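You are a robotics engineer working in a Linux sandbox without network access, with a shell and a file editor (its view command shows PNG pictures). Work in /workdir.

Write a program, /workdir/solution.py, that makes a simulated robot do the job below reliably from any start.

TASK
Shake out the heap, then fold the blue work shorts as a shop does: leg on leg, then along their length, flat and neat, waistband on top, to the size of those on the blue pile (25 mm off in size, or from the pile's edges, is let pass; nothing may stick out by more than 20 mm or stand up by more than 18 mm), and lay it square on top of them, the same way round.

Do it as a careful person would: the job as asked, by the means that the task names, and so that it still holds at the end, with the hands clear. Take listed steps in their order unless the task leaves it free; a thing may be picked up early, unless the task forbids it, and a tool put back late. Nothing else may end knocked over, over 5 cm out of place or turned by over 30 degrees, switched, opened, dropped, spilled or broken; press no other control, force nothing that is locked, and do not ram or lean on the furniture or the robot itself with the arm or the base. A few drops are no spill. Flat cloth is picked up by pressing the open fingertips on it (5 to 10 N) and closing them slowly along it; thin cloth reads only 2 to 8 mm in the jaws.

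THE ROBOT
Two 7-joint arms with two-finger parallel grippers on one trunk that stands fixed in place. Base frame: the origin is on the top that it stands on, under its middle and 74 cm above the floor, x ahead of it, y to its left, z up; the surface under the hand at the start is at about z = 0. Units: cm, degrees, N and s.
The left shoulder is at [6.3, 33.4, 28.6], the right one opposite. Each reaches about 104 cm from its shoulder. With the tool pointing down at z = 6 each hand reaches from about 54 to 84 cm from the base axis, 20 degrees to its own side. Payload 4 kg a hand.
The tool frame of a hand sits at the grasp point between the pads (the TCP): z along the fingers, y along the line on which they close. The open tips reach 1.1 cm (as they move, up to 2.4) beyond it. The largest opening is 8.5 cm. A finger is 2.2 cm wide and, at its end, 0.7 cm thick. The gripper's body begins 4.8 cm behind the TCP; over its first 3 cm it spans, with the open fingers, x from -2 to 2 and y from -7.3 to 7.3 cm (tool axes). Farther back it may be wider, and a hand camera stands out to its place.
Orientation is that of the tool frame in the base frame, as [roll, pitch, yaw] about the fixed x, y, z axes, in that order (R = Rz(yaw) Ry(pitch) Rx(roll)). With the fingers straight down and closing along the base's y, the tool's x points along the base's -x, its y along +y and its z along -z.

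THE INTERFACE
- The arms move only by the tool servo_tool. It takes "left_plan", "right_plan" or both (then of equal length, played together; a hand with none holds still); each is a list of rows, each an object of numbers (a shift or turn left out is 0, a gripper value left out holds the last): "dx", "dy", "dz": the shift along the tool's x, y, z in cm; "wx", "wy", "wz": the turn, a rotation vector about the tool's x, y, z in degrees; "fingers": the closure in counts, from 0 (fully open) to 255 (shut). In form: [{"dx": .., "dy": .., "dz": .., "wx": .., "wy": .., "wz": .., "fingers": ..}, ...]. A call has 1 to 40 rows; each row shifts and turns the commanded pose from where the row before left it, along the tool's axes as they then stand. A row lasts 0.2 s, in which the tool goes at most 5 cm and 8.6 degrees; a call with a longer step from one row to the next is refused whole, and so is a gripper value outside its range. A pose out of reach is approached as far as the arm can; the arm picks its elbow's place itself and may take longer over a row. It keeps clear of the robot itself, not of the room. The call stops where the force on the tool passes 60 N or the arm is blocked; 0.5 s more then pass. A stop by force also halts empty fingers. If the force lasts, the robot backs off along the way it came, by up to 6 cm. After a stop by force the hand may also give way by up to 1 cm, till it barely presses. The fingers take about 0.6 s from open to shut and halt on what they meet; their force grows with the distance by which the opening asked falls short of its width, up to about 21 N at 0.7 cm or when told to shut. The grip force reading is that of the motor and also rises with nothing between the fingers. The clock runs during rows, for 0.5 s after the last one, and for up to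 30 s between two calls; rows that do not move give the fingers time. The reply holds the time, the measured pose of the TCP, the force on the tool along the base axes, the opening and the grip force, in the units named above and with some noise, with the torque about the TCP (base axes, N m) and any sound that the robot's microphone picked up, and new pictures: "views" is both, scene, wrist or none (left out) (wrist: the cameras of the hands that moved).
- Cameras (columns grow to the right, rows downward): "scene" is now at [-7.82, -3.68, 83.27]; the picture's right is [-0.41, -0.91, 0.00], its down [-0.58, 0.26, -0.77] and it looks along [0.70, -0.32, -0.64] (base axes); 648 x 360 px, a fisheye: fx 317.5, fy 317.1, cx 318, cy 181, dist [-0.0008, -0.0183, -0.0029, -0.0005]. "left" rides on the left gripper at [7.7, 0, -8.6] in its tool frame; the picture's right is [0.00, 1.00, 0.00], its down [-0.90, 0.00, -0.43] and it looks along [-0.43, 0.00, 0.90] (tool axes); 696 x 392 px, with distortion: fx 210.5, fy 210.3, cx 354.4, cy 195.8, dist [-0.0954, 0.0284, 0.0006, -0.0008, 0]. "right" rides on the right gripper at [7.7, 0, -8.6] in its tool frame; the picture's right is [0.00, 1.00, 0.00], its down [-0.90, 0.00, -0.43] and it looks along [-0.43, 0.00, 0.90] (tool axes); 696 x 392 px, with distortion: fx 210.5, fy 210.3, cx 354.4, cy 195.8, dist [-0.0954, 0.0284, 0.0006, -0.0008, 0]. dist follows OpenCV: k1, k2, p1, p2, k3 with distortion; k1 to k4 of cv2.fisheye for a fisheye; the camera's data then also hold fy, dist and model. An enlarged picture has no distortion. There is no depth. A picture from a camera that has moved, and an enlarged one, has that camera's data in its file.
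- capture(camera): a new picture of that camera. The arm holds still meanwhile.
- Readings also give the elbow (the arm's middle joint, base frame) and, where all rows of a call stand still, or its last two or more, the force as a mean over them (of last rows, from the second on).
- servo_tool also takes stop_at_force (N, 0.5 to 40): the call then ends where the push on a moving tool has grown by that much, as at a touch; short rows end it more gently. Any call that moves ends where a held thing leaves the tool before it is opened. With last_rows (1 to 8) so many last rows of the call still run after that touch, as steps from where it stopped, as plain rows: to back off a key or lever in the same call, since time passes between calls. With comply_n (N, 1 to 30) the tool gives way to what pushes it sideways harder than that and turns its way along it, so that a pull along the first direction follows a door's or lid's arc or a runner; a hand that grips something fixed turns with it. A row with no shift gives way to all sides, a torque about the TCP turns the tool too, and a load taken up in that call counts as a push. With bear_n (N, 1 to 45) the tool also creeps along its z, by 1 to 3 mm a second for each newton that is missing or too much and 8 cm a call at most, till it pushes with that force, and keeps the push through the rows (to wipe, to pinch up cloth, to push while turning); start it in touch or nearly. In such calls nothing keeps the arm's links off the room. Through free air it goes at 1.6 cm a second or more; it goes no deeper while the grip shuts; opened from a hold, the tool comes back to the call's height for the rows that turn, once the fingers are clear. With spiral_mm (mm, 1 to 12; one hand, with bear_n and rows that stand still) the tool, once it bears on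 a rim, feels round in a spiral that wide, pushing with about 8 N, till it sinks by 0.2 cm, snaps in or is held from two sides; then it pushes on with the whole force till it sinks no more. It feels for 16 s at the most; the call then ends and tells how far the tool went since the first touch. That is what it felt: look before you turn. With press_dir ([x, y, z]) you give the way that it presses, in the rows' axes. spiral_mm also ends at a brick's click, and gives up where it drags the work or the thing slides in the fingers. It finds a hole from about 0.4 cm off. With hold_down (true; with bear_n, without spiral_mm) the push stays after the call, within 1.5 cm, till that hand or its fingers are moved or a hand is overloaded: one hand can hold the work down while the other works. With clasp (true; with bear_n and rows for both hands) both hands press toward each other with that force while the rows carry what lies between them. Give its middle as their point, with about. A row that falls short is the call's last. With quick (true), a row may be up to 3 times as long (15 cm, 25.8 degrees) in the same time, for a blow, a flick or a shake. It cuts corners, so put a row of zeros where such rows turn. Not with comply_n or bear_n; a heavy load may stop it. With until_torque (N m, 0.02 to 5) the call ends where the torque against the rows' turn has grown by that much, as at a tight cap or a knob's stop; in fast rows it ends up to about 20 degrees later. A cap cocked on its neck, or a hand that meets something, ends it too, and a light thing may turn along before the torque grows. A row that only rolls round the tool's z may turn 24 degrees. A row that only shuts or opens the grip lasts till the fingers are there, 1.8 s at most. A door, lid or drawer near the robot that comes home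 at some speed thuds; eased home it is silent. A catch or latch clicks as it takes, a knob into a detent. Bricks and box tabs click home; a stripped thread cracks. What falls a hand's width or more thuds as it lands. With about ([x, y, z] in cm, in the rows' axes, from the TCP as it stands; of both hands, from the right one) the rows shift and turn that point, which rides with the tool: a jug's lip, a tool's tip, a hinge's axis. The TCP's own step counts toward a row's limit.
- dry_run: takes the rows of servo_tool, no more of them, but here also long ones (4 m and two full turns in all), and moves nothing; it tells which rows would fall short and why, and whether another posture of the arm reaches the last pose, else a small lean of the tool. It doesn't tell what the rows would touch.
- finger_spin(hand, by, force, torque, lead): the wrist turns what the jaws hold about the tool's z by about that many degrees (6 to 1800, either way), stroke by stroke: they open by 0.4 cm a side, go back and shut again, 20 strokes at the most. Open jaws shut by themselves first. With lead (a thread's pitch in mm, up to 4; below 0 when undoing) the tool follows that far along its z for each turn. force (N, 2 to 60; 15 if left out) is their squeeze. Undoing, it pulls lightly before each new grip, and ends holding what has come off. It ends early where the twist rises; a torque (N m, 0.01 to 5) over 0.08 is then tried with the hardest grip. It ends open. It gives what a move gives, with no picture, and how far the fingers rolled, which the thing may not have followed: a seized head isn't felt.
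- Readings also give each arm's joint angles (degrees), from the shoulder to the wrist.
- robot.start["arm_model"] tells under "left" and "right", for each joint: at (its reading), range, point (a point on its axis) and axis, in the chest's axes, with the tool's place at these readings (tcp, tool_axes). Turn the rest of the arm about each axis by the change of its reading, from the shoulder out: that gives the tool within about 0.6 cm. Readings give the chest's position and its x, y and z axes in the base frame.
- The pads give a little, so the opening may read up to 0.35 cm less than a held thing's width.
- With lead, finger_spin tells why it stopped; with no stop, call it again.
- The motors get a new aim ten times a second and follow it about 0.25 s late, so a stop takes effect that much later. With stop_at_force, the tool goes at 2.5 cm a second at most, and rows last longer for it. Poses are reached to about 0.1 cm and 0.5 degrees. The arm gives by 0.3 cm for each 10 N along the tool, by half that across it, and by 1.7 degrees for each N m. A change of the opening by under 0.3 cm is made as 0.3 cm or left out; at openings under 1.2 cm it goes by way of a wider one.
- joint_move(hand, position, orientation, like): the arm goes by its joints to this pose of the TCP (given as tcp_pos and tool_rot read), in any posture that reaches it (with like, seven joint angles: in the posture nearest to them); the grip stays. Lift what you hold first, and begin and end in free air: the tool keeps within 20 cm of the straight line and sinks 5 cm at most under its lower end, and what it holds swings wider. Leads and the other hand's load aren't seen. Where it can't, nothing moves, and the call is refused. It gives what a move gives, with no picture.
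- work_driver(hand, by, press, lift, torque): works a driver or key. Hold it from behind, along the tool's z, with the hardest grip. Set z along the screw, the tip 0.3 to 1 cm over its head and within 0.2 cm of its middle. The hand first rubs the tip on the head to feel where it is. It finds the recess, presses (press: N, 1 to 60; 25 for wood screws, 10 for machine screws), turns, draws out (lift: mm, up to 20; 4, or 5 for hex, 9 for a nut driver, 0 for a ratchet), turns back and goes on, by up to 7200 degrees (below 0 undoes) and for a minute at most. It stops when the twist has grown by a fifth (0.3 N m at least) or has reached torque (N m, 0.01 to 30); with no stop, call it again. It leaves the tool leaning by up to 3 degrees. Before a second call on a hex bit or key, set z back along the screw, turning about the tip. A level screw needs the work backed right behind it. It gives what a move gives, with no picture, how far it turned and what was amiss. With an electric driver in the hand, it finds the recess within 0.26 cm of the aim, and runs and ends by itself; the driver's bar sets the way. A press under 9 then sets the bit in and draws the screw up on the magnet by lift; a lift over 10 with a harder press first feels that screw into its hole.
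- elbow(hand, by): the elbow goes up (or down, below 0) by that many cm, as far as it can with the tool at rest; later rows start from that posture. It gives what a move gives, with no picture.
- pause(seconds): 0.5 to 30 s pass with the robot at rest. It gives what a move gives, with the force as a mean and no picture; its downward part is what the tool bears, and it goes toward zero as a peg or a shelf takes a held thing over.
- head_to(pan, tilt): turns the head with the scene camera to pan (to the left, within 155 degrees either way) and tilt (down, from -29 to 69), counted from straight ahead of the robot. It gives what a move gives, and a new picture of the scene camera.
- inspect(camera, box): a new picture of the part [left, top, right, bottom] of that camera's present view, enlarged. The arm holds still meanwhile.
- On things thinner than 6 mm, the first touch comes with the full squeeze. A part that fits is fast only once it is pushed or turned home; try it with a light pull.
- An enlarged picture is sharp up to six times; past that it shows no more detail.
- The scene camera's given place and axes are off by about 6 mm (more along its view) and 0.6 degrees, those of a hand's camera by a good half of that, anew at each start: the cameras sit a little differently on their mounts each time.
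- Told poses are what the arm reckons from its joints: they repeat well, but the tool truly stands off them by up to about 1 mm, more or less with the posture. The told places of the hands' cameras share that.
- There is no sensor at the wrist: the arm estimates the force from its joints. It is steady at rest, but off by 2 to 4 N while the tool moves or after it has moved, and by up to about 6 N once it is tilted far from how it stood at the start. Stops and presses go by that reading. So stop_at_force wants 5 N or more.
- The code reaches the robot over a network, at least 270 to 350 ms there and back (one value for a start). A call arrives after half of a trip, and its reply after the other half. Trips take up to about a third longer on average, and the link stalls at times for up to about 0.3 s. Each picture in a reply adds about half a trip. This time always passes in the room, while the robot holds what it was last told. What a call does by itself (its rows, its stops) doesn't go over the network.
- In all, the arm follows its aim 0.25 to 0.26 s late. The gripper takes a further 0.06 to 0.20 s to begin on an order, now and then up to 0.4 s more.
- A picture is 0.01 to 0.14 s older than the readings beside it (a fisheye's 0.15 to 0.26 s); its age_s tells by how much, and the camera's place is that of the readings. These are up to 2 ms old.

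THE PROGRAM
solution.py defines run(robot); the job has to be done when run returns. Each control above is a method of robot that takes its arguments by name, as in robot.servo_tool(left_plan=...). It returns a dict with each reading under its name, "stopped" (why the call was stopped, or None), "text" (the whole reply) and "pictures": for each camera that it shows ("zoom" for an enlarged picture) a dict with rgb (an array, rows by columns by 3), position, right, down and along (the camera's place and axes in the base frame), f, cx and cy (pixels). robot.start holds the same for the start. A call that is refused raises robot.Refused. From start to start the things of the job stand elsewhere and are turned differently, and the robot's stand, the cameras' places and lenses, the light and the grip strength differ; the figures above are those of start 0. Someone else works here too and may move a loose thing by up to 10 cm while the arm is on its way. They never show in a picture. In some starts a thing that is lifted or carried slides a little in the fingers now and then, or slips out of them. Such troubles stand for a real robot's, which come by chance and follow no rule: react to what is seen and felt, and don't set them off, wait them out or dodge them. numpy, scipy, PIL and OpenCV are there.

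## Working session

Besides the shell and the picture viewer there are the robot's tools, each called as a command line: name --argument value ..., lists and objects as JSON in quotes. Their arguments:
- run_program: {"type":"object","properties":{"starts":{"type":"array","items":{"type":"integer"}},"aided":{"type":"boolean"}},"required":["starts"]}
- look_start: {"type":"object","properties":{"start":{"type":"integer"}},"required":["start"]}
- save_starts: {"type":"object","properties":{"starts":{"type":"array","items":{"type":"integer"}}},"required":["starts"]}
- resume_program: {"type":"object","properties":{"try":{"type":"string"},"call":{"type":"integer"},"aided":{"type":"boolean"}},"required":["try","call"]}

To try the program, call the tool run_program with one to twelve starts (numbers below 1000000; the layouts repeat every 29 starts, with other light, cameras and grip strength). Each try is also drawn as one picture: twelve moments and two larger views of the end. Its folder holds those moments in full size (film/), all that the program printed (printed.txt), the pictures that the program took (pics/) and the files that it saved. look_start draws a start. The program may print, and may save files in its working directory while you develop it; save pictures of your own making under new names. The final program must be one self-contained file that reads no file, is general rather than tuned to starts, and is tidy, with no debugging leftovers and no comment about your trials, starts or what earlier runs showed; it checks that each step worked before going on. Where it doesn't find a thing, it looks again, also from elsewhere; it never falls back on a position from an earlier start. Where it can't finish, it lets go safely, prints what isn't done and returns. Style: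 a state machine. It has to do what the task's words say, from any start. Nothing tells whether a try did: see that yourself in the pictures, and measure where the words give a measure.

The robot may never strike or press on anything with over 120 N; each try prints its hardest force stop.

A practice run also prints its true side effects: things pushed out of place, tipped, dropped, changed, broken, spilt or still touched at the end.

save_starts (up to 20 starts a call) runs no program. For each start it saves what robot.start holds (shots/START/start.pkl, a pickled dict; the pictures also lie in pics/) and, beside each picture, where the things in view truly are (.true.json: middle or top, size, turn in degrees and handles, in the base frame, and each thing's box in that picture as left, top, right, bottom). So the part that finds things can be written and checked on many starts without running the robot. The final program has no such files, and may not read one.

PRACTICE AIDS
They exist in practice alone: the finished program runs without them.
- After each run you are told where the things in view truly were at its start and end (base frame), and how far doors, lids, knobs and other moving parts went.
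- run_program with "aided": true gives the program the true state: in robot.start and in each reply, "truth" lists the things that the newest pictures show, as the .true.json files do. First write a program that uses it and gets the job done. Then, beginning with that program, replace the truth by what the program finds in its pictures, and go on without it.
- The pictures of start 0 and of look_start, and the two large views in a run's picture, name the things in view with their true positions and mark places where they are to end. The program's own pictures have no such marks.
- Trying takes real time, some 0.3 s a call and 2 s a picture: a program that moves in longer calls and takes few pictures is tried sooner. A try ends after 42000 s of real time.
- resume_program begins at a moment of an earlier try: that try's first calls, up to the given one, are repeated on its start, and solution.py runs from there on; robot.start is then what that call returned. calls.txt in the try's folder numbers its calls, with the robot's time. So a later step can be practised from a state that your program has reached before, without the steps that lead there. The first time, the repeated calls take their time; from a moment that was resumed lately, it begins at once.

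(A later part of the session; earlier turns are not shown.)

```bash
cd /workdir; cat src/a_geo.py src/b_arms.py
```

```text
"""Shake out a pair of shorts, fold them twice and lay them on the pile.

Units are cm and degrees, in the robot's base frame.
"""
import cv2
import numpy as np
from scipy.ndimage import binary_fill_holes, map_coordinates
from scipy.optimize import least_squares
from scipy.spatial.transform import Rotation

HANDS = ("left", "right")
SIDE = {"left": 1, "right": -1}
OTHER = {"left": "right", "right": "left"}

# Outline of a folded pair: first axis from the middle fold to the side seam,
# second axis from the cross fold to the waistband.
FOLDED = np.array([(-15.5, -12.4), (11.2, -12.7), (13.4, 6.5), (5.7, 6.7),
                   (3.7, 9.7), (3.7, 13.8), (-15.1, 14.0)])
PILE_TOP = 3.2
TIP = 2.4           # the shut fingertips reach this far beyond the tool point


# ---------------------------------------------------------------- geometry

def unit(v):
    v = np.asarray(v, float)
    return v / (np.linalg.norm(v) + 1e-12)


def dist(a, b):
    return np.linalg.norm(np.asarray(a, float) - b, axis=-1)


def heading(angle):
    return np.array([np.cos(np.radians(angle)), np.sin(np.radians(angle))])


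def bearing(v):
    return float(np.degrees(np.arctan2(v[1], v[0])))


def wrap(angle, period=360):
    return (angle + period / 2) % period - period / 2


def left_of(v):
    return np.array([-v[1], v[0]])


def placed(shape, origin, angle):
    """Points of a shape whose first axis is laid along the given angle."""
    shape = np.asarray(shape, float)
    return (np.asarray(origin) + shape[..., :1] * heading(angle)
            + shape[..., 1:] * heading(angle + 90))


def local(points, origin, angle):
    """The inverse of placed()."""
    d = np.asarray(points, float) - origin
    return np.stack([d @ heading(angle), d @ heading(angle + 90)], -1)


def lifted(points, z):
    points = np.asarray(points, float)
    return np.concatenate([points, np.full(points.shape[:-1] + (1,), float(z))], -1)


def outline(polygon, spacing=0.5):
    """Evenly spaced points round a polygon."""
    ends = zip(polygon, np.roll(polygon, -1, 0))
    return np.vstack([np.linspace(a, b, max(1, int(dist(a, b) / spacing)), endpoint=False)
                      for a, b in ends])


# ---------------------------------------------------------------- plan grid

RES = 0.25
CORNER = np.array([105.0, 95.0])
GRID = np.stack(np.meshgrid(CORNER[0] - RES * np.arange(440),
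                            CORNER[1] - RES * np.arange(760), indexing="ij"), -1)


def cell(points):
    """Column and row of points in the plan grid."""
    return ((CORNER - np.asarray(points, float)) / RES)[..., ::-1]


def value_at(field, points):
    c = cell(points).reshape(-1, 2)
    values = map_coordinates(field, [c[:, 1], c[:, 0]], order=1, mode="nearest")
    return values.reshape(np.shape(points)[:-1])


def disc(radius):
    size = 2 * int(round(radius / RES)) + 1
    return cv2.getStructuringElement(cv2.MORPH_ELLIPSE, (size, size))


def depth(mask):
    """Signed distance to a mask's border, positive inside."""
    inside = cv2.distanceTransform(mask.astype("u1"), cv2.DIST_L2, 5)
    outside = cv2.distanceTransform((~mask).astype("u1"), cv2.DIST_L2, 5)
    return RES * np.clip(np.where(mask, inside - 0.5, 0.5 - outside), -999, 999)


def grown(mask, by):
    return depth(mask) > -by


def opened(mask, radius):
    return cv2.morphologyEx(mask.astype("u1"), cv2.MORPH_OPEN, disc(radius)) > 0


def filled(polygon):
    mask = np.zeros(GRID.shape[:2], "u1")
    cv2.fillPoly(mask, [np.round(cell(polygon) * 8).astype("i4")], 1, shift=3)
    return mask > 0


def area(mask):
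    return mask.sum() * RES ** 2


def blobs(mask, least):
    """The connected parts of a mask with at least that area, largest first."""
    _, labels, stats, _ = cv2.connectedComponentsWithStats(mask.astype("u1"))
    order = 1 + np.argsort(-stats[1:, 4])
    return [labels == i for i in order if stats[i, 4] * RES ** 2 >= least]


# ---------------------------------------------------------------- pictures

def project(picture, points):
    """Pixels of points in a picture, and which of them lie inside it."""
    d = np.asarray(points, float) - picture["position"]
    x, y, z = (d @ np.asarray(picture[axis]) for axis in ("right", "down", "along"))
    k = picture.get("dist")
    if k is not None and picture.get("model") == "fisheye":
        r = np.hypot(x, y) + 1e-9
        t = np.arctan2(r, z)
        gain = t * np.polyval([k[3], k[2], k[1], k[0], 1], t * t) / r
        u, v, seen = x * gain, y * gain, t < 1.1
    else:
        seen = z > 0.5
        u, v = x / np.maximum(z, 0.5), y / np.maximum(z, 0.5)
        if k is not None:
            r2 = u * u + v * v
            seen = seen & (r2 < 5)
            gain = np.polyval([k[4], k[1], k[0], 1], r2)
            u, v = (u * gain + 2 * k[2] * u * v + k[3] * (r2 + 2 * u * u),
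                    v * gain + 2 * k[3] * u * v + k[2] * (r2 + 2 * v * v))
    u = u * picture["f"] + picture["cx"]
    v = v * picture.get("fy", picture["f"]) + picture["cy"]
    rows, columns = picture["rgb"].shape[:2]
    seen = seen & (u >= 0) & (u <= columns - 1) & (v >= 0) & (v <= rows - 1)
    return np.stack([u, v], -1), seen


def sample(picture, image, points):
    """An image's values where its picture shows a 2-d array of points."""
    pixels, seen = project(picture, points)
    pixels = np.where(seen[..., None], pixels, -9).astype("f4")
    return cv2.remap(image, pixels[..., 0], pixels[..., 1], cv2.INTER_LINEAR), seen


def blueness(picture, blur=1.0):
    rgb = cv2.GaussianBlur(picture["rgb"].astype("f4"), (0, 0), blur)
    return (rgb[..., 2] - rgb[..., 0]) / (rgb.sum(-1) + 15)


def plan_blueness(picture, z):
    return sample(picture, blueness(picture), lifted(GRID, z))


def cast(picture, points, z):
    """Where the camera's rays through points meet the level z."""
    eye = np.asarray(picture["position"], float)
    d = np.asarray(points, float) - eye
    return eye[:2] + d[..., :2] * ((z - eye[2]) / np.minimum(d[..., 2:], -1.0))


def corrected(picture, error):
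    """A picture with its camera moved by a shift and a turn in its own axes."""
    axes = np.array([picture[axis] for axis in ("right", "down", "along")], float).T
    right, down, along = (axes @ Rotation.from_rotvec(error[3:], degrees=True).as_matrix()).T
    return dict(picture, position=picture["position"] + axes @ error[:3],
                right=right, down=down, along=along)


def find_pads(picture, tcp, axes):
    """A point on the shut jaws and the point where the picture seems to show it.

    The mark is the pair of light pads between the dark fingers.
    """
    step = 0.05
    face = np.sign(axes[:, 0] @ (picture["position"] - tcp))
    origin = tcp + TIP * axes[:, 2] + 1.1 * face * axes[:, 0]
    z, y = np.meshgrid(np.arange(-4.2, -0.9, step), np.arange(-1.15, 1.16, step), indexing="ij")
    mark = ((z > -3.6) & (abs(y) > 0.07) & (abs(y) < 0.58)).astype("f4")
    z, y = np.meshgrid(np.arange(-7.2, 2.1, step), np.arange(-4.15, 4.16, step), indexing="ij")
    points = origin + z[..., None] * axes[:, 2] + y[..., None] * axes[:, 1]
    grey, _ = sample(picture, picture["rgb"].astype("f4").mean(-1), points)
    match = cv2.matchTemplate(grey, cv2.GaussianBlur(mark, (0, 0), 1.2), cv2.TM_CCOEFF_NORMED)
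    _, best, _, (column, row) = cv2.minMaxLoc(match)
    if best < 0.8:
        return None
    return origin, origin + (row * step - 3) * axes[:, 2] + (column * step - 3) * axes[:, 1]


def camera_error(view, sightings):
    """The mounting error that explains where the pads were seen."""
    def misfit(error):
        moved = corrected(view, error)
        off = [project(moved, true)[0] - project(view, seen)[0] for true, seen in sightings]
        return np.r_[np.ravel(off) / 0.3, error / [0.6, 0.6, 1.2, 0.6, 0.6, 0.6]]
    return least_squares(misfit, np.zeros(6), loss="soft_l1", f_scale=3, diff_step=None).x


def tones(picture):
    """The blueness of the table's wood and of the cloth."""
    blue, seen = plan_blueness(picture, 0)
    wood = float(np.percentile(blue[seen & (dist(GRID, (26, 0)) < 12)], 40))
    near = seen & (GRID[..., 0] > 18) & (dist(GRID, (0, 0)) < 90)
    cloth = opened(near & (blue > wood + 0.17) & (blue < wood + 0.33), 5)
    return wood, float(np.percentile(blue[cloth], 60)) if cloth.any() else wood + 0.23


def find_table(picture, wood, hidden):
    """The corners of the table top: the rectangle best lined by steps from wood to dark."""
    blue, seen = plan_blueness(picture, 0)
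    red = cv2.GaussianBlur(picture["rgb"][..., 0].astype("f4"), (0, 0), 0.7)
    light = sample(picture, np.log(red + 10), lifted(GRID, 0))[0]
    layers = np.dstack([light, blue, seen & ~hidden]).astype("f4")
    along, across = np.arange(-20, 115.0), np.arange(-95, 96.0)
    lattice = np.stack(np.meshgrid(along, across, indexing="ij"), -1)
    fits = []
    for angle in np.arange(-70, 70.1, 1):
        where = cell(placed(lattice, (0, 0), angle)).astype("f4")
        turned = cv2.remap(layers, where, None, cv2.INTER_LINEAR)

        def edge(way, axis):
            inner, outer = np.roll(turned, way, axis), np.roll(turned, -way, axis)
            step = np.clip((inner[..., 0] - outer[..., 0]) / 0.25, 0, 1)
            counts = (inner[..., 1] < wood + 0.06) & (np.roll(outer, -way, axis)[..., 1] < wood + 0.17)
            return (step * counts - 0.2) * inner[..., 2] * outer[..., 2]

        lefts = np.where(across > 10, edge(1, 1).cumsum(0), -99)
        rights = np.where(across < -10, edge(-1, 1).cumsum(0), -99)
        fronts = edge(1, 0).cumsum(1)
        rows, left, right = np.arange(len(along)), lefts.argmax(1), rights.argmax(1)
        score = lefts[rows, left] + rights[rows, right] + fronts[rows, left] - fronts[rows, right]
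        far = np.where(along > 45, score, -99).argmax()
        fits.append((score[far], angle, along[far], across[left[far]], across[right[far]]))
    _, angle, far, left, right = max(fits)
    return placed([(-20, right), (far, right), (far, left), (-20, left)], (0, 0), angle)


def fit_outline(shape, mask, hidden, guesses, foot=None):
    """The (misfit, origin, angle) of a shape whose border best follows a mask's.

    The misfit is the share of the area in which the two differ. For a thick
    thing, foot tells where the picture shows the lower end of its sides.
    """
    field, blind = depth(mask), depth(hidden)
    rim = outline(shape)

    def offsets(x):
        points = placed(rim, x[:2], x[2])
        off = value_at(field, points)
        if foot is not None:
            off = np.minimum(off, value_at(field, foot(points)))
        return np.where(value_at(blind, points) > -1, 0.3, off)

    def misfit(x):
        return area((filled(placed(shape, x[:2], x[2])) ^ mask) & ~hidden) / max(area(mask), 1)

    fits = [least_squares(offsets, guess, loss="cauchy", f_scale=0.5, max_nfev=25).x
            for guess in sorted(guesses, key=misfit)[:5]]
    best = min(fits, key=misfit)
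    return misfit(best), best[:2], wrap(best[2])


def find_pile(picture, cloth, hidden):
    """The (misfit, centre, angle) of the pile, from the cloth seen at its top's level."""
    def foot(points):
        return cast(picture, lifted(points, PILE_TOP / 2), PILE_TOP)

    fits = []
    for part in blobs(cloth, 250):
        part = binary_fill_holes(part)
        middle = GRID[part].mean(0)
        guesses = [np.r_[middle - placed((-2.5, -1), (0, 0), a), a] for a in range(0, 360, 10)]
        fits.append(fit_outline(FOLDED, part, hidden, guesses, foot))
    return min(fits, key=lambda fit: fit[0], default=None)


def shadow(picture, limbs, z):
    """What limbs (end, end, radius) hide of the level z in a picture."""
    eye = np.asarray(picture["position"], float)
    rays = lifted(GRID[::2, ::2], z) - eye
    rays /= np.linalg.norm(rays, axis=-1, keepdims=True)
    hidden = np.zeros(rays.shape[:2], bool)
    for a, b, radius in limbs:
        for point in np.linspace(a, b, 2 + int(dist(a, b) / 4)) - eye:
            hidden |= rays @ point > np.sqrt(max(point @ point - radius ** 2, 0))
    return hidden.repeat(2, 0).repeat(2, 1)


# ---------------------------------------------------------------- arms
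#
# A pose is [x, y, z, yaw, lean_x, lean_y]: the place of the shut fingertips, the
# side on which the hand's camera stands, and where the fingers point off the plumb.

UPPER_ARM, FOREARM, HAND = 42.1, 31.4, 33.4
DOWN = np.diag([1.0, -1.0, -1.0])


def shoulder(hand):
    return np.array([6.0, 33.0 * SIDE[hand], 28.6])


def tool_axes(pose):
    lean = Rotation.from_rotvec([pose[5], -pose[4], 0], degrees=True)
    return (lean * Rotation.from_euler("z", pose[3], degrees=True)).as_matrix() @ DOWN


def strain(hand, tip, leans):
    """How far the arm is from being at ease with its tips there, for each lean."""
    size = np.linalg.norm(leans, axis=-1, keepdims=True) + 1e-9
    axis = np.concatenate([np.sin(np.radians(size)) * leans / size, -np.cos(np.radians(size))], -1)
    wrist = tip - HAND * axis - shoulder(hand)
    span, out = np.linalg.norm(wrist, axis=-1), np.linalg.norm(wrist[..., :2], axis=-1)
    cosine = (FOREARM ** 2 + span ** 2 - UPPER_ARM ** 2) / (2 * FOREARM * span)
    slope = np.arctan2(wrist[..., 2], out) - np.arccos(np.clip(cosine, -1, 1))
    along = (np.cos(slope) * (wrist[..., :2] * axis[..., :2]).sum(-1) / out
             + np.sin(slope) * axis[..., 2])
    bend = np.degrees(np.arccos(np.clip(along, -1, 1)))
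    return np.maximum.reduce([0 * span, span - 70.5, 32 - span, 15 - out, (bend - 106) / 2])


def eased(hand, pose, way=None):
    """The pose with the least added lean, along a given way or else the arm's, that is at ease."""
    pose = np.array(pose, float)
    if way is None:
        way = unit(pose[:2] - shoulder(hand)[:2])
    amounts = np.arange(-60, 101.0)
    leans = pose[4:] + amounts[:, None] * way
    pose[4:] = leans[np.argmin(100 * strain(hand, pose[:3], leans) + abs(amounts))]
    return pose


def aloft(hand, xy, z, yaw):
    return eased(hand, np.r_[xy, z, yaw, 0, 0])


def level(hand, xy, z, yaw):
    """A pose with both fingertips at the height z, leaning no more than the reach needs."""
    pose = eased(hand, np.r_[xy, z, yaw, 0, 0], heading(yaw))
    if np.hypot(*pose[4:]) > 50:
        pose = aloft(hand, xy, z, yaw)
    pose[2] += 1.1 * np.sin(np.radians(np.hypot(*pose[4:])))
    return pose


def raised(pose, by):
    return pose + [0, 0, by, 0, 0, 0]


def shifted(pose, by):
    return pose + np.r_[by, 0, 0, 0, 0]


def closure(opening):
    return int(round(255 * (1 - opening / 8.5)))


class Setback(Exception):
    """A step didn't work; the cloth has to be taken up afresh."""


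class Arms:
    """The two arms, moved along poses."""

    def __init__(self, robot):
        self.robot = robot
        self.poses = {}
        self.read(robot.start)

    def read(self, reply):
        self.reply = reply
        for hand in HANDS:
            axes = self.axes(hand)
            tip = self.tcp(hand) + TIP * axes[:, 2]
            lean = np.degrees(np.arccos(np.clip(-axes[2, 2], -1, 1))) * unit(axes[:2, 2])
            yaw = bearing((tool_axes([0, 0, 0, 0, *lean]) @ DOWN).T @ axes[:, 0])
            out = bearing(tip - shoulder(hand))
            self.poses[hand] = np.r_[tip, out + wrap(yaw - out), lean]
        return reply

    def tcp(self, hand):
        return np.array(self.reply[hand + "_tcp_pos"], float)

    def axes(self, hand):
        return Rotation.from_euler("xyz", self.reply[hand + "_tool_rot"], degrees=True).as_matrix()

    def xy(self, hand):
        return self.poses[hand][:2]

    def yaw(self, hand):
        return self.poses[hand][3]

    def width(self, hand):
        return self.reply[hand + "_width"]

    def holds(self, hand):
        return 0.12 < self.width(hand) < 3.2

    def span(self):
        return float(dist(self.poses["left"][:3], self.poses["right"][:3]))

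    def limbs(self, hands=HANDS):
        """The arms as rods (end, end, radius)."""
        rods = []
        for hand in hands:
            top, elbow = shoulder(hand), np.array(self.reply[hand + "_elbow"], float)
            tcp, axes = self.tcp(hand), self.axes(hand)
            wrist, palm = tcp - 31 * axes[:, 2], tcp - 9 * axes[:, 2]
            rods += [(top * [1, 1, 0], top, 6), (top, elbow, 7), (elbow, wrist, 6),
                     (wrist, palm, 5.5), (palm, palm + 7 * axes[:, 0], 4), (palm, tcp, 3)]
        return rods

    def rows(self, hand, poses, fingers):
        place, axes, rows = self.tcp(hand), self.axes(hand), []
        for i, pose in enumerate(poses):
            to_axes = tool_axes(pose)
            to_place = pose[:3] - TIP * to_axes[:, 2]
            turn = Rotation.from_matrix(axes.T @ to_axes).as_rotvec(degrees=True)
            row = dict(zip(("dx", "dy", "dz", "wx", "wy", "wz"),
                           map(float, np.r_[axes.T @ (to_place - place), turn])))
            if fingers is not None:
                counts = np.atleast_1d(fingers)
                row["fingers"] = int(counts[min(i, len(counts) - 1)])
            rows.append(row)
            place, axes = to_place, to_axes
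        return rows

    def play(self, paths, fingers=None, **options):
        """Runs one row for each pose. Fingers: counts for all hands, or by hand."""
        counts = fingers if isinstance(fingers, dict) else dict.fromkeys(paths, fingers)
        plans = {hand + "_plan": self.rows(hand, poses, counts.get(hand))
                 for hand, poses in paths.items()}
        return self.read(self.robot.servo_tool(**plans, **options))

    def route(self, stations, step):
        """Poses, one for each row, that lead the hands together through the stations."""
        turn = 7.5 if step < 5 else min(2.2 * step, 22)
        here = {hand: self.poses[hand] for station in stations for hand in station}
        paths = {hand: [] for hand in here}
        for station in stations:
            goal = {hand: np.asarray(station.get(hand, here[hand]), float) for hand in here}
            ts = np.linspace(0, 1, 41)
            fine = {hand: np.array([here[hand] + t * (goal[hand] - here[hand]) for t in ts])
                    for hand in here}
            for hand in here:
                fine[hand][1:-1] = [eased(hand, pose) if pose[2] > 6 else pose
                                    for pose in fine[hand][1:-1]]
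            moves = np.array([np.diff(poses, axis=0) for poses in fine.values()])
            turns = np.linalg.norm(moves[..., 3:], axis=-1)
            shifts = np.linalg.norm(moves[..., :3], axis=-1) + TIP * np.radians(turns)
            clock = np.r_[0, np.cumsum(np.maximum(shifts / step, turns / turn).max(0) + 1e-6)]
            ticks = np.linspace(0, clock[-1], int(np.ceil(clock[-1])) + 1)[1:]
            for hand in here:
                paths[hand] += list(np.stack([np.interp(ticks, clock, c) for c in fine[hand].T], -1))
            here = goal
        return paths

    def move(self, *stations, step=9.0, fingers=None):
        """Moves through stations, each a pose by hand, at step cm a row."""
        paths = self.route(stations, step)
        for first in range(0, len(next(iter(paths.values()))), 40):
            part = {hand: poses[first:first + 40] for hand, poses in paths.items()}
            reply = self.play(part, fingers, quick=step > 5 or first > 0)
            if reply["stopped"]:
                raise Setback("a move was stopped: " + str(reply["stopped"]))
        for hand in paths:  #DEV
            if dist(paths[hand][-1][:3], self.poses[hand][:3]) > 0.7: log('SHORT', hand, paths[hand][-1].round(1), self.poses[hand].round(1), self.reply[hand + '_joint angles'])  #DEV

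    def rest_pose(self, hand):
        return np.array([34.0, 50.0 * SIDE[hand], 33, 0, 0, 0])

    def home(self):
        """Both arms to their rest, elbows up and wrists unwound."""
        for hand in HANDS:
            pose = self.rest_pose(hand)
            axes, out = tool_axes(pose), bearing(pose[:3] - shoulder(hand))
            self.read(self.robot.joint_move(
                hand=hand, position=(pose[:3] - TIP * axes[:, 2]).tolist(),
                orientation=Rotation.from_matrix(axes).as_euler("xyz", degrees=True).tolist(),
                like=[-SIDE[hand] * out, 10, 0, 95, 0, 75, SIDE[hand] * out]))

    def withdraw(self, hands=HANDS, fingers=None):
        """Straight up from the cloth, and out of the head camera's way."""
        up = {hand: raised(self.poses[hand], max(0, 14 - self.poses[hand][2])) for hand in hands}
        self.move({hand: raised(self.poses[hand], 2) for hand in hands}, up,
                  {hand: self.rest_pose(hand) for hand in hands}, step=12, fingers=fingers)

    def pinch(self, grips, opening, over=0.0, force=7, via=()):
        """Presses the open tips on the cloth at (place, yaw) by hand, and closes them along it."""
        low = {hand: level(hand, xy, over + 0.5, yaw) for hand, (xy, yaw) in grips.items()}
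        start = {hand: raised(self.poses[hand], max(0, 12 - self.poses[hand][2])) for hand in low}
        self.move(*via, start, {hand: raised(pose, 11) for hand, pose in low.items()},
                  {hand: raised(pose, 2.5) for hand, pose in low.items()}, low, low,
                  fingers=dict.fromkeys(low, closure(opening)))
        self.gather(low, opening, force)

    def gather(self, hands, opening, force=7):
        counts = np.r_[[closure(opening)] * 4, np.linspace(closure(opening), 255, 7)[1:]]
        self.play({hand: [self.poses[hand]] * len(counts) for hand in hands}, counts,
                  bear_n=force)
        note('pinch')  #DEV

    def unpinch(self, slides, opening, force=4):
        """The reverse of a pinch: presses lightly and opens, each hand sliding as told."""
        shares = np.r_[0, 0, 0, np.linspace(0, 1, 5)[1:], 1]
        counts = np.r_[255, 255, 255, np.linspace(closure(1.0), closure(opening), 5)[1:], closure(opening)]
        self.play({hand: [shifted(self.poses[hand], share * slide) for share in shares]
                   for hand, slide in slides.items()}, counts, bear_n=force)
        note('unpinch')  #DEV

    def shake(self, hands, stroke=10):
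        self.play({hand: [raised(self.poses[hand], -stroke), self.poses[hand]] * 2 + [self.poses[hand]] * 2
                   for hand in hands}, quick=True)

    def stretch(self, most):
        """Draws the hands apart till the cloth is taut, and tells their distance."""
        way = unit(self.xy("left") - self.xy("right")) * max(most - self.span(), 1) / 2
        rows = int(np.ceil(np.linalg.norm(way) / 1.0))
        self.play({hand: [shifted(self.poses[hand], SIDE[hand] * way * (i + 1) / rows) for i in range(rows)]
                   for hand in HANDS}, stop_at_force=6)
        note('taut %.1f' % self.span())  #DEV
        return self.span()
```

```bash
cd /workdir; cat src/c_eye.py src/d_job.py
```

```text
# ---------------------------------------------------------------- seeing

class View:
    """One picture seen from above: where it shows cloth, and what it can't show."""

    def __init__(self, picture, tone, limbs, z):
        self.picture = picture
        blue, seen = plan_blueness(picture, z)
        post = (GRID[..., 0] < 12) & (abs(GRID[..., 1]) < 40)
        self.hidden = ~seen | post | shadow(picture, limbs, z)
        self.blue = opened((blue > tone - 0.075) & (blue < tone + 0.1) & ~self.hidden, 0.5)
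        self.cloth = grown(opened(self.blue & (blue > tone - 0.04), 0.5), 1.0) & self.blue


class Eye:
    """The head camera, and what it has found of the table and the pile."""

    def __init__(self, robot, arms):
        self.robot, self.arms = robot, arms
        self.error = np.zeros(6)
        self.pile = None

    def aim(self, pan, tilt):
        self.wide = self.arms.read(self.robot.head_to(pan=pan, tilt=tilt))["pictures"]["scene"]

    def enlarged(self, points):
        pixels, _ = project(self.wide, np.asarray(points, float))
        size = self.wide["rgb"].shape[1::-1]
        box = np.r_[np.clip(pixels.min(0), 0, np.subtract(size, 20)), np.clip(pixels.max(0), 20, size)]
        reply = self.robot.inspect(camera="scene", box=[int(edge) for edge in box])
        seen_truth(reply)  #DEV
        return reply["pictures"]["zoom"]

    def calibrate(self):
        """Finds how the head camera sits, by looking at the shut jaws in known places."""
        sightings = []
        for x, y, z in ((34, 15, 12), (54, 24, 16)):
            poses = {}
            for hand in HANDS:
                tip = np.array([x, y * SIDE[hand], z], float)
                away = unit((tip - self.wide["position"])[:2])
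                poses[hand] = np.r_[tip, bearing(away), -25 * away]
            self.arms.move(poses, poses, poses, fingers=255)
            for hand in HANDS:
                close = self.enlarged(poses[hand][:3] + 7 * np.r_[np.eye(3), -np.eye(3)])
                sightings.append(find_pads(close, self.arms.tcp(hand), self.arms.axes(hand)))
        sightings = [pair for pair in sightings if pair is not None]
        if sightings:
            self.error = camera_error(self.wide, sightings)
        log('calib', len(sightings), self.error.round(2))  #DEV

    def survey(self):
        """Finds the table and the colour of the cloth."""
        picture = corrected(self.wide, self.error)
        wood, self.tone = tones(picture)
        hidden = View(picture, self.tone, self.arms.limbs(), 0).hidden
        self.table = filled(find_table(picture, wood, hidden))
        self.open_table = depth(self.table & ~hidden)

    def view(self, points=None, z=0.5):
        """A new view of the given places, or of the whole table."""
        if points is None:
            picture = self.robot.capture(camera="scene")["pictures"]["scene"]
        else:
            picture = self.enlarged(lifted(points, 0))
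        return View(corrected(picture, self.error), self.tone, self.arms.limbs(), z)

    def around(self, points, margin, z=0.5):
        points = np.reshape(points, (-1, 1, 2)) + margin * np.r_[np.eye(2), -np.eye(2)]
        return self.view(points.reshape(-1, 2), z)

    def on_table(self, mask, least):
        return [part for part in blobs(mask, least) if area(part & self.table) > 0.3 * area(part)]

    def set_pile(self, centre, angle):
        self.pile = centre, angle
        shape = placed(FOLDED, centre, angle)
        self.pile_mask = grown(filled(shape) | filled(cast(self.wide, lifted(shape, PILE_TOP), 0)), 1.8)
        self.off_pile = -depth(self.pile_mask)
        self.room = np.minimum(self.open_table, self.off_pile)

    def shorts(self, view):
        """The shorts in a view: the largest piece of cloth beside the pile."""
        parts = self.on_table(opened(view.cloth & ~self.pile_mask, 0.75), 25)
        if not parts:
            raise Setback("the shorts aren't in sight")
        return binary_fill_holes(grown(parts[0], 1.0) & view.cloth & ~self.pile_mask)


def farthest(mask, way, near=None, within=16):
    """The point of a mask that lies farthest in a direction."""
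    points = GRID[mask]
    if near is not None:
        points = points[dist(points, near) < within]
    if len(points) < 20:
        raise Setback("a corner isn't where it should be")
    reach = points @ unit(way)
    return points[reach > reach.max() - 0.3].mean(0)


def seam_grip(mask, corner, other, hand):
    """The place and yaw for a pleat across the seam that runs from a corner toward the other.

    Seen from the waist, which the right hand takes, the cloth lies right of the seam.
    """
    along = unit(other - corner)
    inward = SIDE[hand] * left_of(along)
    points = GRID[mask] - corner
    run, offset = points @ along, points @ inward
    steps = np.arange(2.5, 9.1, 0.5)
    rim = [offset[(abs(run - s) < 0.3) & (abs(offset) < 1 + 0.7 * s)] for s in steps]
    rim = np.array([(s, part.min()) for s, part in zip(steps, rim) if len(part)])
    if len(rim) < 6:
        raise Setback("the seam isn't to be seen")
    slope, start = np.polyfit(*rim.T, 1)
    inward_here = unit(inward - np.clip(slope, -0.5, 0.5) * along)
    place = corner + GRIP_ALONG * along + (start + slope * GRIP_ALONG) * inward + GRIP_IN * inward_here
    return place, bearing(inward_here)


# ---------------------------------------------------------------- the job

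# The shorts, leg on leg: first axis from the waist to the hems, second axis from
# the middle fold to the side seams.
HALVED = np.array([(0, 0), (0, 18), (4, 18), (26, 26.5), (45.5, 30), (45.5, 3), (26, 0)])
WAIST, HEM = HALVED[1], HALVED[4]
CROSS_FOLD = 27.3                       # from the waist
GRIP_ALONG, GRIP_IN, GRIP_OPENING = 3.6, 1.6, 5.0


def short_of(value, least):
    return np.maximum(least - value, 0)


def awkward(hand, points, near=34, far=66):
    span = dist(points, shoulder(hand)[:2])
    return short_of(span, near) + short_of(far, span)


def best_spot(cost, angles):
    """The origin and angle with the least cost(at); at(u, v) gives that point of each choice."""
    origins = np.stack(np.meshgrid(np.arange(14, 72.0), np.arange(-50, 46.0)), -1).reshape(-1, 2)
    choices = []
    for angle in angles:
        costs = cost(lambda u, v: origins + placed((u, v), (0, 0), angle), angle)
        choices.append((costs.min(), angle, costs.argmin()))
    least, angle, index = min(choices)
    log('spot', origins[index], angle, round(least, 1))  #DEV
    return origins[index], float(angle)


class Job:
    """The states of the job. Each does one step, checks it and names the next."""

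    def __init__(self, robot):
        self.robot = robot
        self.arms = Arms(robot)
        self.eye = Eye(robot, self.arms)
        self.random = np.random.default_rng(0)

    # ---- where to work

    def tight(self, points, margin):
        return short_of(value_at(self.eye.room, points), margin)

    def tail_spot(self, holder, picker):
        """Where the tail of the hanging shorts is to land, and which way they are drawn from there."""
        eye = np.asarray(self.eye.wide["position"])[:2]

        def cost(at, angle):
            tip = at(0, 0)
            behind = sum(short_of(value_at(self.eye.off_pile, eye + k * (tip - eye)), 4) for k in (1.25, 1.5))
            total = (3 * self.tight(tip, 9) + self.tight(at(10, 0), 7) + 0.5 * behind + 2 * short_of(tip[:, 0], 32)
                     + awkward(picker, tip, 38, 62) + awkward(holder, tip, 46, 62)
                     + awkward(holder, at(34, 0), 34, 66) + 0.05 * abs(angle - 75 * SIDE[holder]))
            if holder == picker:
                total += 2 * short_of(value_at(self.eye.open_table, at(34, 0)), 14)
            return total
        return best_spot(cost, SIDE[holder] * np.arange(35, 106, 10))

    def triangle_spot(self):
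        def cost(at, angle):
            return (3 * self.tight(at(0, 0), 7) + 3 * self.tight(at(41, -18), 6) + self.tight(at(8, 0), 8)
                    + self.tight(at(20, -10), 4) + 2 * short_of(at(0, 0)[:, 0], 28)
                    + awkward("left", at(0, 0)) + awkward("right", at(41, -18))
                    + awkward("left", at(41, 47), 34, 78) + 0.5 * awkward("right", at(-4, -18), 26)
                    + 0.5 * awkward("left", at(-4, 47), 26) + 0.03 * abs(angle))
        return best_spot(cost, np.arange(-50, 41, 5))

    def spread_spot(self):
        def cost(at, angle):
            return (3 * self.tight(at(0, 0), 7) + 3 * self.tight(at(21.5, -34), 7) + self.tight(at(8, -2), 7)
                    + self.tight(at(11, -17), 4) + 2 * short_of(at(0, 0)[:, 0], 29)
                    + awkward("left", at(0, 0)) + awkward("right", at(21.5, -34))
                    + 0.5 * awkward("left", at(45, 12), 34, 80) + 0.5 * awkward("right", at(45, -25), 34, 80)
                    + 0.5 * awkward("right", at(-3, -25), 24) + 0.5 * awkward("left", at(-3, 12), 24)
                    + short_of(at(-3, -25)[:, 0], 22) + 0.03 * abs(angle))
        return best_spot(cost, np.arange(-50, 41, 5))

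    def halved_spot(self):
        def cost(at, angle):
            return (4 * short_of(value_at(self.eye.open_table, at(0, 0)), 2) + 4 * self.tight(at(*WAIST), 3)
                    + 3 * self.tight(at(*HEM), 4) + 3 * self.tight(at(CROSS_FOLD, 0), 5)
                    + 2 * self.tight(at(0, 0), 1) + self.tight(at(12, 0), 2)
                    + 0.5 * self.tight(at(45, 3), 1) + 0.5 * self.tight(at(45, 16), 1)
                    + 3 * short_of(at(*HEM)[:, 0], 19) + 3 * short_of(at(CROSS_FOLD, 26)[:, 0], 21)
                    + 0.6 * awkward("right", at(3.5, 17), 32) + 2 * awkward("right", at(3.5, 17), 22)
                    + 0.6 * awkward("left", at(42, 28), 32) + 2 * awkward("left", at(42, 28), 22)
                    + 0.3 * short_of(90, angle) + 0.05 * abs(angle - 80))
        return best_spot(cost, np.arange(50, 106, 5))

    # ---- moves with both hands

    def pair(self, middle, z, span, angle, yaws=None, make=aloft):
        """Poses for two hands abreast, facing along an angle."""
        return {hand: make(hand, placed((0, SIDE[hand] * span / 2), middle, angle), z,
                           angle + (yaws or {}).get(hand, 0)) for hand in HANDS}

    def lift(self, z, hands=HANDS):
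        return {hand: eased(hand, raised(self.arms.poses[hand], max(0, z - self.arms.poses[hand][2])))
                for hand in hands}

    def check_hold(self, hands=HANDS):
        for hand in hands:
            if not self.arms.holds(hand):
                raise Setback("the %s hand has lost the cloth" % hand)

    def hang_taut(self, middle, z, angle, least, most):
        """Lifts the cloth between the hands, draws it taut and shakes it out."""
        arms = self.arms
        span = min(arms.span(), least)
        arms.move(self.lift(20), self.pair(middle, z, span, angle), step=8)
        self.check_hold()
        span = arms.stretch(most + 4) - 0.6
        self.check_hold()
        if not least < span < most:
            raise Setback("the hands hold the wrong places, %.0f cm apart" % span)
        arms.move(self.pair(middle, z, span, angle))
        arms.shake(HANDS)
        return span

    # ---- states

    def look_round(self):
        arms, eye = self.arms, self.eye
        arms.home()
        eye.aim(0, 52)
        eye.survey()
        eye.calibrate()
        arms.withdraw(fingers=0)
        eye.survey()
        view = eye.view(z=PILE_TOP)
        fit = find_pile(view.picture, sum(eye.on_table(view.cloth, 150)) > 0, view.hidden)
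        log('pile', fit)  #DEV
        eye.set_pile(*fit[1:])
        return self.take_heap

    def take_heap(self):
        arms, eye = self.arms, self.eye
        view = eye.view(z=2)
        mask = eye.shorts(view)
        inner = depth(mask)
        spots = GRID[(inner > min(3, 0.7 * inner.max())) & (eye.open_table > 3)]
        spot = spots[self.random.integers(len(spots))]
        hand = "right" if awkward("right", spot) < awkward("left", spot) + 3 else "left"
        show('heap', view, mask, [spot])  #DEV
        arms.pinch({hand: (spot, bearing(spot - shoulder(hand)[:2]))}, 8.5, over=0.5, force=5)
        self.check_hold([hand])
        self.holder = hand
        return self.take_hem

    def take_tail(self, picker):
        """Hangs the shorts from one hand, shakes them, trails them and pinches their lowest point."""
        arms, eye, holder = self.arms, self.eye, self.holder
        tip, angle = self.tail_spot(holder, picker)
        yaw, top = bearing(tip - shoulder(holder)[:2]), 79
        other = OTHER[holder]
        arms.move(self.lift(30, [holder]), {holder: aloft(holder, tip, top, yaw), other: arms.rest_pose(other)},
                  step=8)
        arms.shake([holder])
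        self.check_hold([holder])
        camera = np.asarray(eye.wide["position"], float)
        ahead = bearing(tip - camera[:2])
        view = eye.view(z=0)
        seen = local(GRID[opened(view.cloth & ~eye.pile_mask, 0.75)], camera[:2], ahead)
        seen = seen[(abs(seen[:, 1]) < 0.25 * seen[:, 0]) & (seen[:, 0] > 25), 0]
        gap = camera[2] * (1 - dist(tip, camera[:2]) / seen.min()) if len(seen) else 30
        length = top - np.clip(gap, 5, 42)
        note('hang L %.1f' % length)  #DEV
        end = placed((34, 0), tip, angle)
        arms.move({holder: aloft(holder, tip, length + 1, yaw)}, {holder: aloft(holder, end, length - 27, yaw)},
                  step=6)
        if picker == holder:
            arms.move({holder: aloft(holder, end, 12, yaw)})
            arms.withdraw([holder], fingers=0)
        view = eye.around([tip, placed((15, 0), tip, angle)], 24)
        mask = eye.shorts(view)
        point = farthest(mask, -heading(angle))
        inward = unit(GRID[mask & (dist(GRID, point) < 5)].mean(0) - point)
        spot = point + 2.5 * inward
        show('tail', view, mask, [spot])  #DEV
        if value_at(eye.open_table, spot) < 1:
            raise Setback("the tail hangs off the table")
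        out = bearing(spot - shoulder(picker)[:2])
        arms.pinch({picker: (spot, out + wrap(bearing(inward) - out, 180))}, 7.0)
        self.check_hold([picker])

    def take_hem(self):
        self.take_tail("left")
        if self.holder != "left":
            self.arms.move(self.lift(22, ["left"]))
            self.arms.play({"right": [self.arms.poses["right"]] * 2}, 0)
        self.holder = "left"
        return self.take_waist

    def take_waist(self):
        self.take_tail("right")
        return self.take_seam

    def take_seam(self):
        """Stretches the shorts from hem to far waist corner, lays them down and pinches a side seam."""
        arms, eye = self.arms, self.eye
        tip, angle = self.triangle_spot()
        span = self.hang_taut(placed((8, 12), tip, angle), 54, angle, 52, 76)

        def above(u, z):
            return self.pair(placed((u, span / 2 - 18), tip, angle), z, span - 1, angle)

        last = above(40, 6)
        last["right"] = level("right", last["right"][:2], 1.2, angle)
        arms.move(above(-4, 44), above(34, 7), last, step=6)
        self.check_hold()
        waist = arms.xy("right")
        arms.play({hand: [arms.poses[hand]] * 2 for hand in HANDS}, closure(4))
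        arms.withdraw()
        view = eye.around([tip, waist], 20)
        mask = eye.shorts(view)
        hem = farthest(mask, -heading(angle))
        waist = farthest(mask, heading(angle - 56), waist)
        self.pinch_seam(view, mask, waist, hem)
        self.swaps = 0
        return self.spread

    def seam_grips(self, mask, waist, hem):
        if not 32 < dist(waist, hem) < 53:
            raise Setback("the corners lie %.0f cm apart" % dist(waist, hem))
        return {"left": seam_grip(mask, hem, waist, "left"), "right": seam_grip(mask, waist, hem, "right")}

    def pinch_seam(self, view, mask, waist, hem):
        grips = self.seam_grips(mask, waist, hem)
        show('seam', view, mask, [waist, hem], grips)  #DEV
        self.arms.pinch(grips, GRIP_OPENING)
        self.check_hold()

    def spread(self):
        """Shakes the shorts out by one side seam and spreads them, the other seam toward the robot."""
        arms, eye = self.arms, self.eye
        tip, angle = self.spread_spot()
        span = self.hang_taut(placed((10, -6.5), tip, angle), 63, angle, 30, 47)

        def above(u, z):
            return self.pair(placed((u, -6.5), tip, angle), z, span, angle)

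        arms.move(above(-3, 59), above(46, 12), step=6)
        self.check_hold()
        view = eye.around([tip, placed((21.5, -34), tip, angle), placed((40, 0), tip, angle)], 20)
        mask = eye.shorts(view)
        hem = farthest(mask, heading(angle + 165))
        waist = farthest(mask, heading(angle - 120), placed((21.5, -34), hem, angle))
        self.free_seam = self.seam_grips(mask, waist, hem)
        show('spread', view, mask, [waist, hem], self.free_seam)  #DEV
        if self.swaps < VAR['swaps']:
            self.swaps += 1
            arms.move(above(36, 9), step=6)
            arms.play({hand: [arms.poses[hand]] * 2 for hand in HANDS}, closure(GRIP_OPENING))
            arms.pinch(self.free_seam, GRIP_OPENING)
            self.check_hold()
            return self.spread
        return self.fold_legs

    def lay_seam_down(self):
        """Lets go of a seam that is held just over the table, leaving its corners flat."""
        arms = self.arms
        slides = {hand: SIDE[hand] * heading(arms.yaw(hand) + 90) * (GRIP_OPENING - 1) / 2 for hand in HANDS}
        if VAR['press']:
            arms.unpinch(slides, GRIP_OPENING + 0.5)
        else:
            arms.play({hand: [shifted(arms.poses[hand], s * slides[hand]) for s in (0.3, 0.6, 1, 1)] for hand in HANDS},
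                      np.linspace(closure(1.0), closure(GRIP_OPENING + 0.5), 4)[1:])

    def fold_legs(self):
        """Lays the held seam on the other one and pinches both."""
        arms = self.arms
        ends = {}
        for hand, (xy, yaw) in self.free_seam.items():
            ends[hand] = level(hand, xy - SIDE[hand] * heading(yaw + 90) * (GRIP_OPENING - 1) / 2, 1.2, yaw)
        heights = {"left": 22, "right": 14}
        stations = [{hand: raised((1 - t) * arms.poses[hand] + t * ends[hand], 0) for hand in HANDS} for t in (0.3, 0.55, 0.88)]
        for station, share in zip(stations, (0.9, 1.0, 0.3)):
            for hand in HANDS:
                station[hand][2] = share * heights[hand]
        arms.move(*stations, ends, step=4.8)
        self.check_hold()
        self.lay_seam_down()
        if VAR['look']:  #DEV
            arms.withdraw(); view = self.eye.around([g[0] for g in self.free_seam.values()] + [(55, -10)], 20)  #DEV
            show('stack', view, self.eye.shorts(view), [], self.free_seam); arms.pinch(self.free_seam, GRIP_OPENING, 0.4)  #DEV
        else:  #DEV
            arms.gather(HANDS, GRIP_OPENING + 0.5)
        self.check_hold()
        return self.lay_halved

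    def lay_halved(self):
        """Hangs the shorts by both side seams, so that leg lies on leg, and lays them flat."""
        arms, eye = self.arms, self.eye
        origin, angle = self.halved_spot()
        waist, hem = placed([WAIST, HEM], origin, angle)
        facing = bearing(hem - waist) - 90
        middle = (waist + hem) / 2 + GRIP_IN * heading(facing)
        span = self.hang_taut(placed((30, 0), middle, facing), 38, facing, 30, 47)

        def above(u, z, make=aloft):
            return self.pair(placed((u, 0), middle, facing), z, span, facing, make=make)

        arms.move(above(34, 29), above(7, 3.5, level), above(0, 0.9, level), step=4.8)
        self.check_hold()
        self.lay_seam_down()
        arms.withdraw()
        view = eye.around(placed(HALVED, origin, angle), 8)
        mask = eye.shorts(view)
        fit = fit_outline(HALVED, mask, view.hidden | eye.pile_mask, [np.r_[origin, angle]])
        log('halved', fit)  #DEV
        show('halved', view, mask, [], None, placed(HALVED, *fit[1:]))  #DEV
        self.halved = mask, fit[1], fit[2]
        return self.fold_across

    def fold_across(self):
        """Pinches both ends of the cross fold, lifts it and lays the shorts on the pile."""
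        arms, eye = self.arms, self.eye
        mask, origin, angle = self.halved
        points = local(GRID[mask], origin, angle)
        line = points[abs(points[:, 0] - CROSS_FOLD) < 1.5, 1]
        opening = VAR['open']
        inset = GRIP_IN if VAR['case'] == 1 else opening / 2 + 1.0
        across = {"left": np.percentile(line, 99.5) - inset, "right": np.percentile(line, 0.5) + inset}
        turn = -90 if VAR['case'] == 1 else 0
        arms.pinch({hand: (placed((CROSS_FOLD, v), origin, angle), angle + turn) for hand, v in across.items()},
                   opening, over=0.4, force=VAR['force'])
        self.check_hold()
        centre, pile_angle = eye.pile
        facing = pile_angle - 90
        narrow = 0 if VAR['case'] == 1 else opening - 2
        span = across["left"] - across["right"] - narrow
        end = placed((-15.5 + (across["left"] + across["right"]) / 2, -13.9 + 2.0), centre, pile_angle)
        yaws = dict.fromkeys(HANDS, turn)

        def above(u, z):
            return self.pair(placed((u, 0), end, facing), PILE_TOP + z, span, facing, yaws)

        here = (arms.xy("left") + arms.xy("right")) / 2
        arms.move(self.pair(here, 33, span, angle, yaws), step=4.8)
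        side_look(self, 'hang')  #DEV
        self.check_hold()
        arms.move(above(-31, 32), above(-31, 32), above(-31, 28), above(-6, 4.5), above(0, 2.0), step=4.8)
        self.check_hold()
        note('placed')  #DEV
        arms.play({hand: [arms.poses[hand]] * 3 for hand in HANDS}, closure(4.0))
        if VAR['wipe']:
            arms.move({hand: shifted(arms.poses[hand], 6 * heading(facing)) for hand in HANDS}, step=1.5)
        arms.withdraw()
        final_look(self)  #DEV
        return None


def run(robot):
    job = Job(robot)
    begin(job)  #DEV
    state, setbacks = job.look_round, 0
    while state is not None:
        try:
            log('==', state.__name__)  #DEV
            state = state()
        except Setback as setback:
            log('SETBACK', setback); note('setback')  #DEV
            setbacks += 1
            if setbacks > 1 or job.arms.reply['time'] > 130: return
            job.arms.play({hand: [job.arms.poses[hand]] * 2 for hand in HANDS}, 0)
            job.arms.withdraw()
            state = job.take_heap
```

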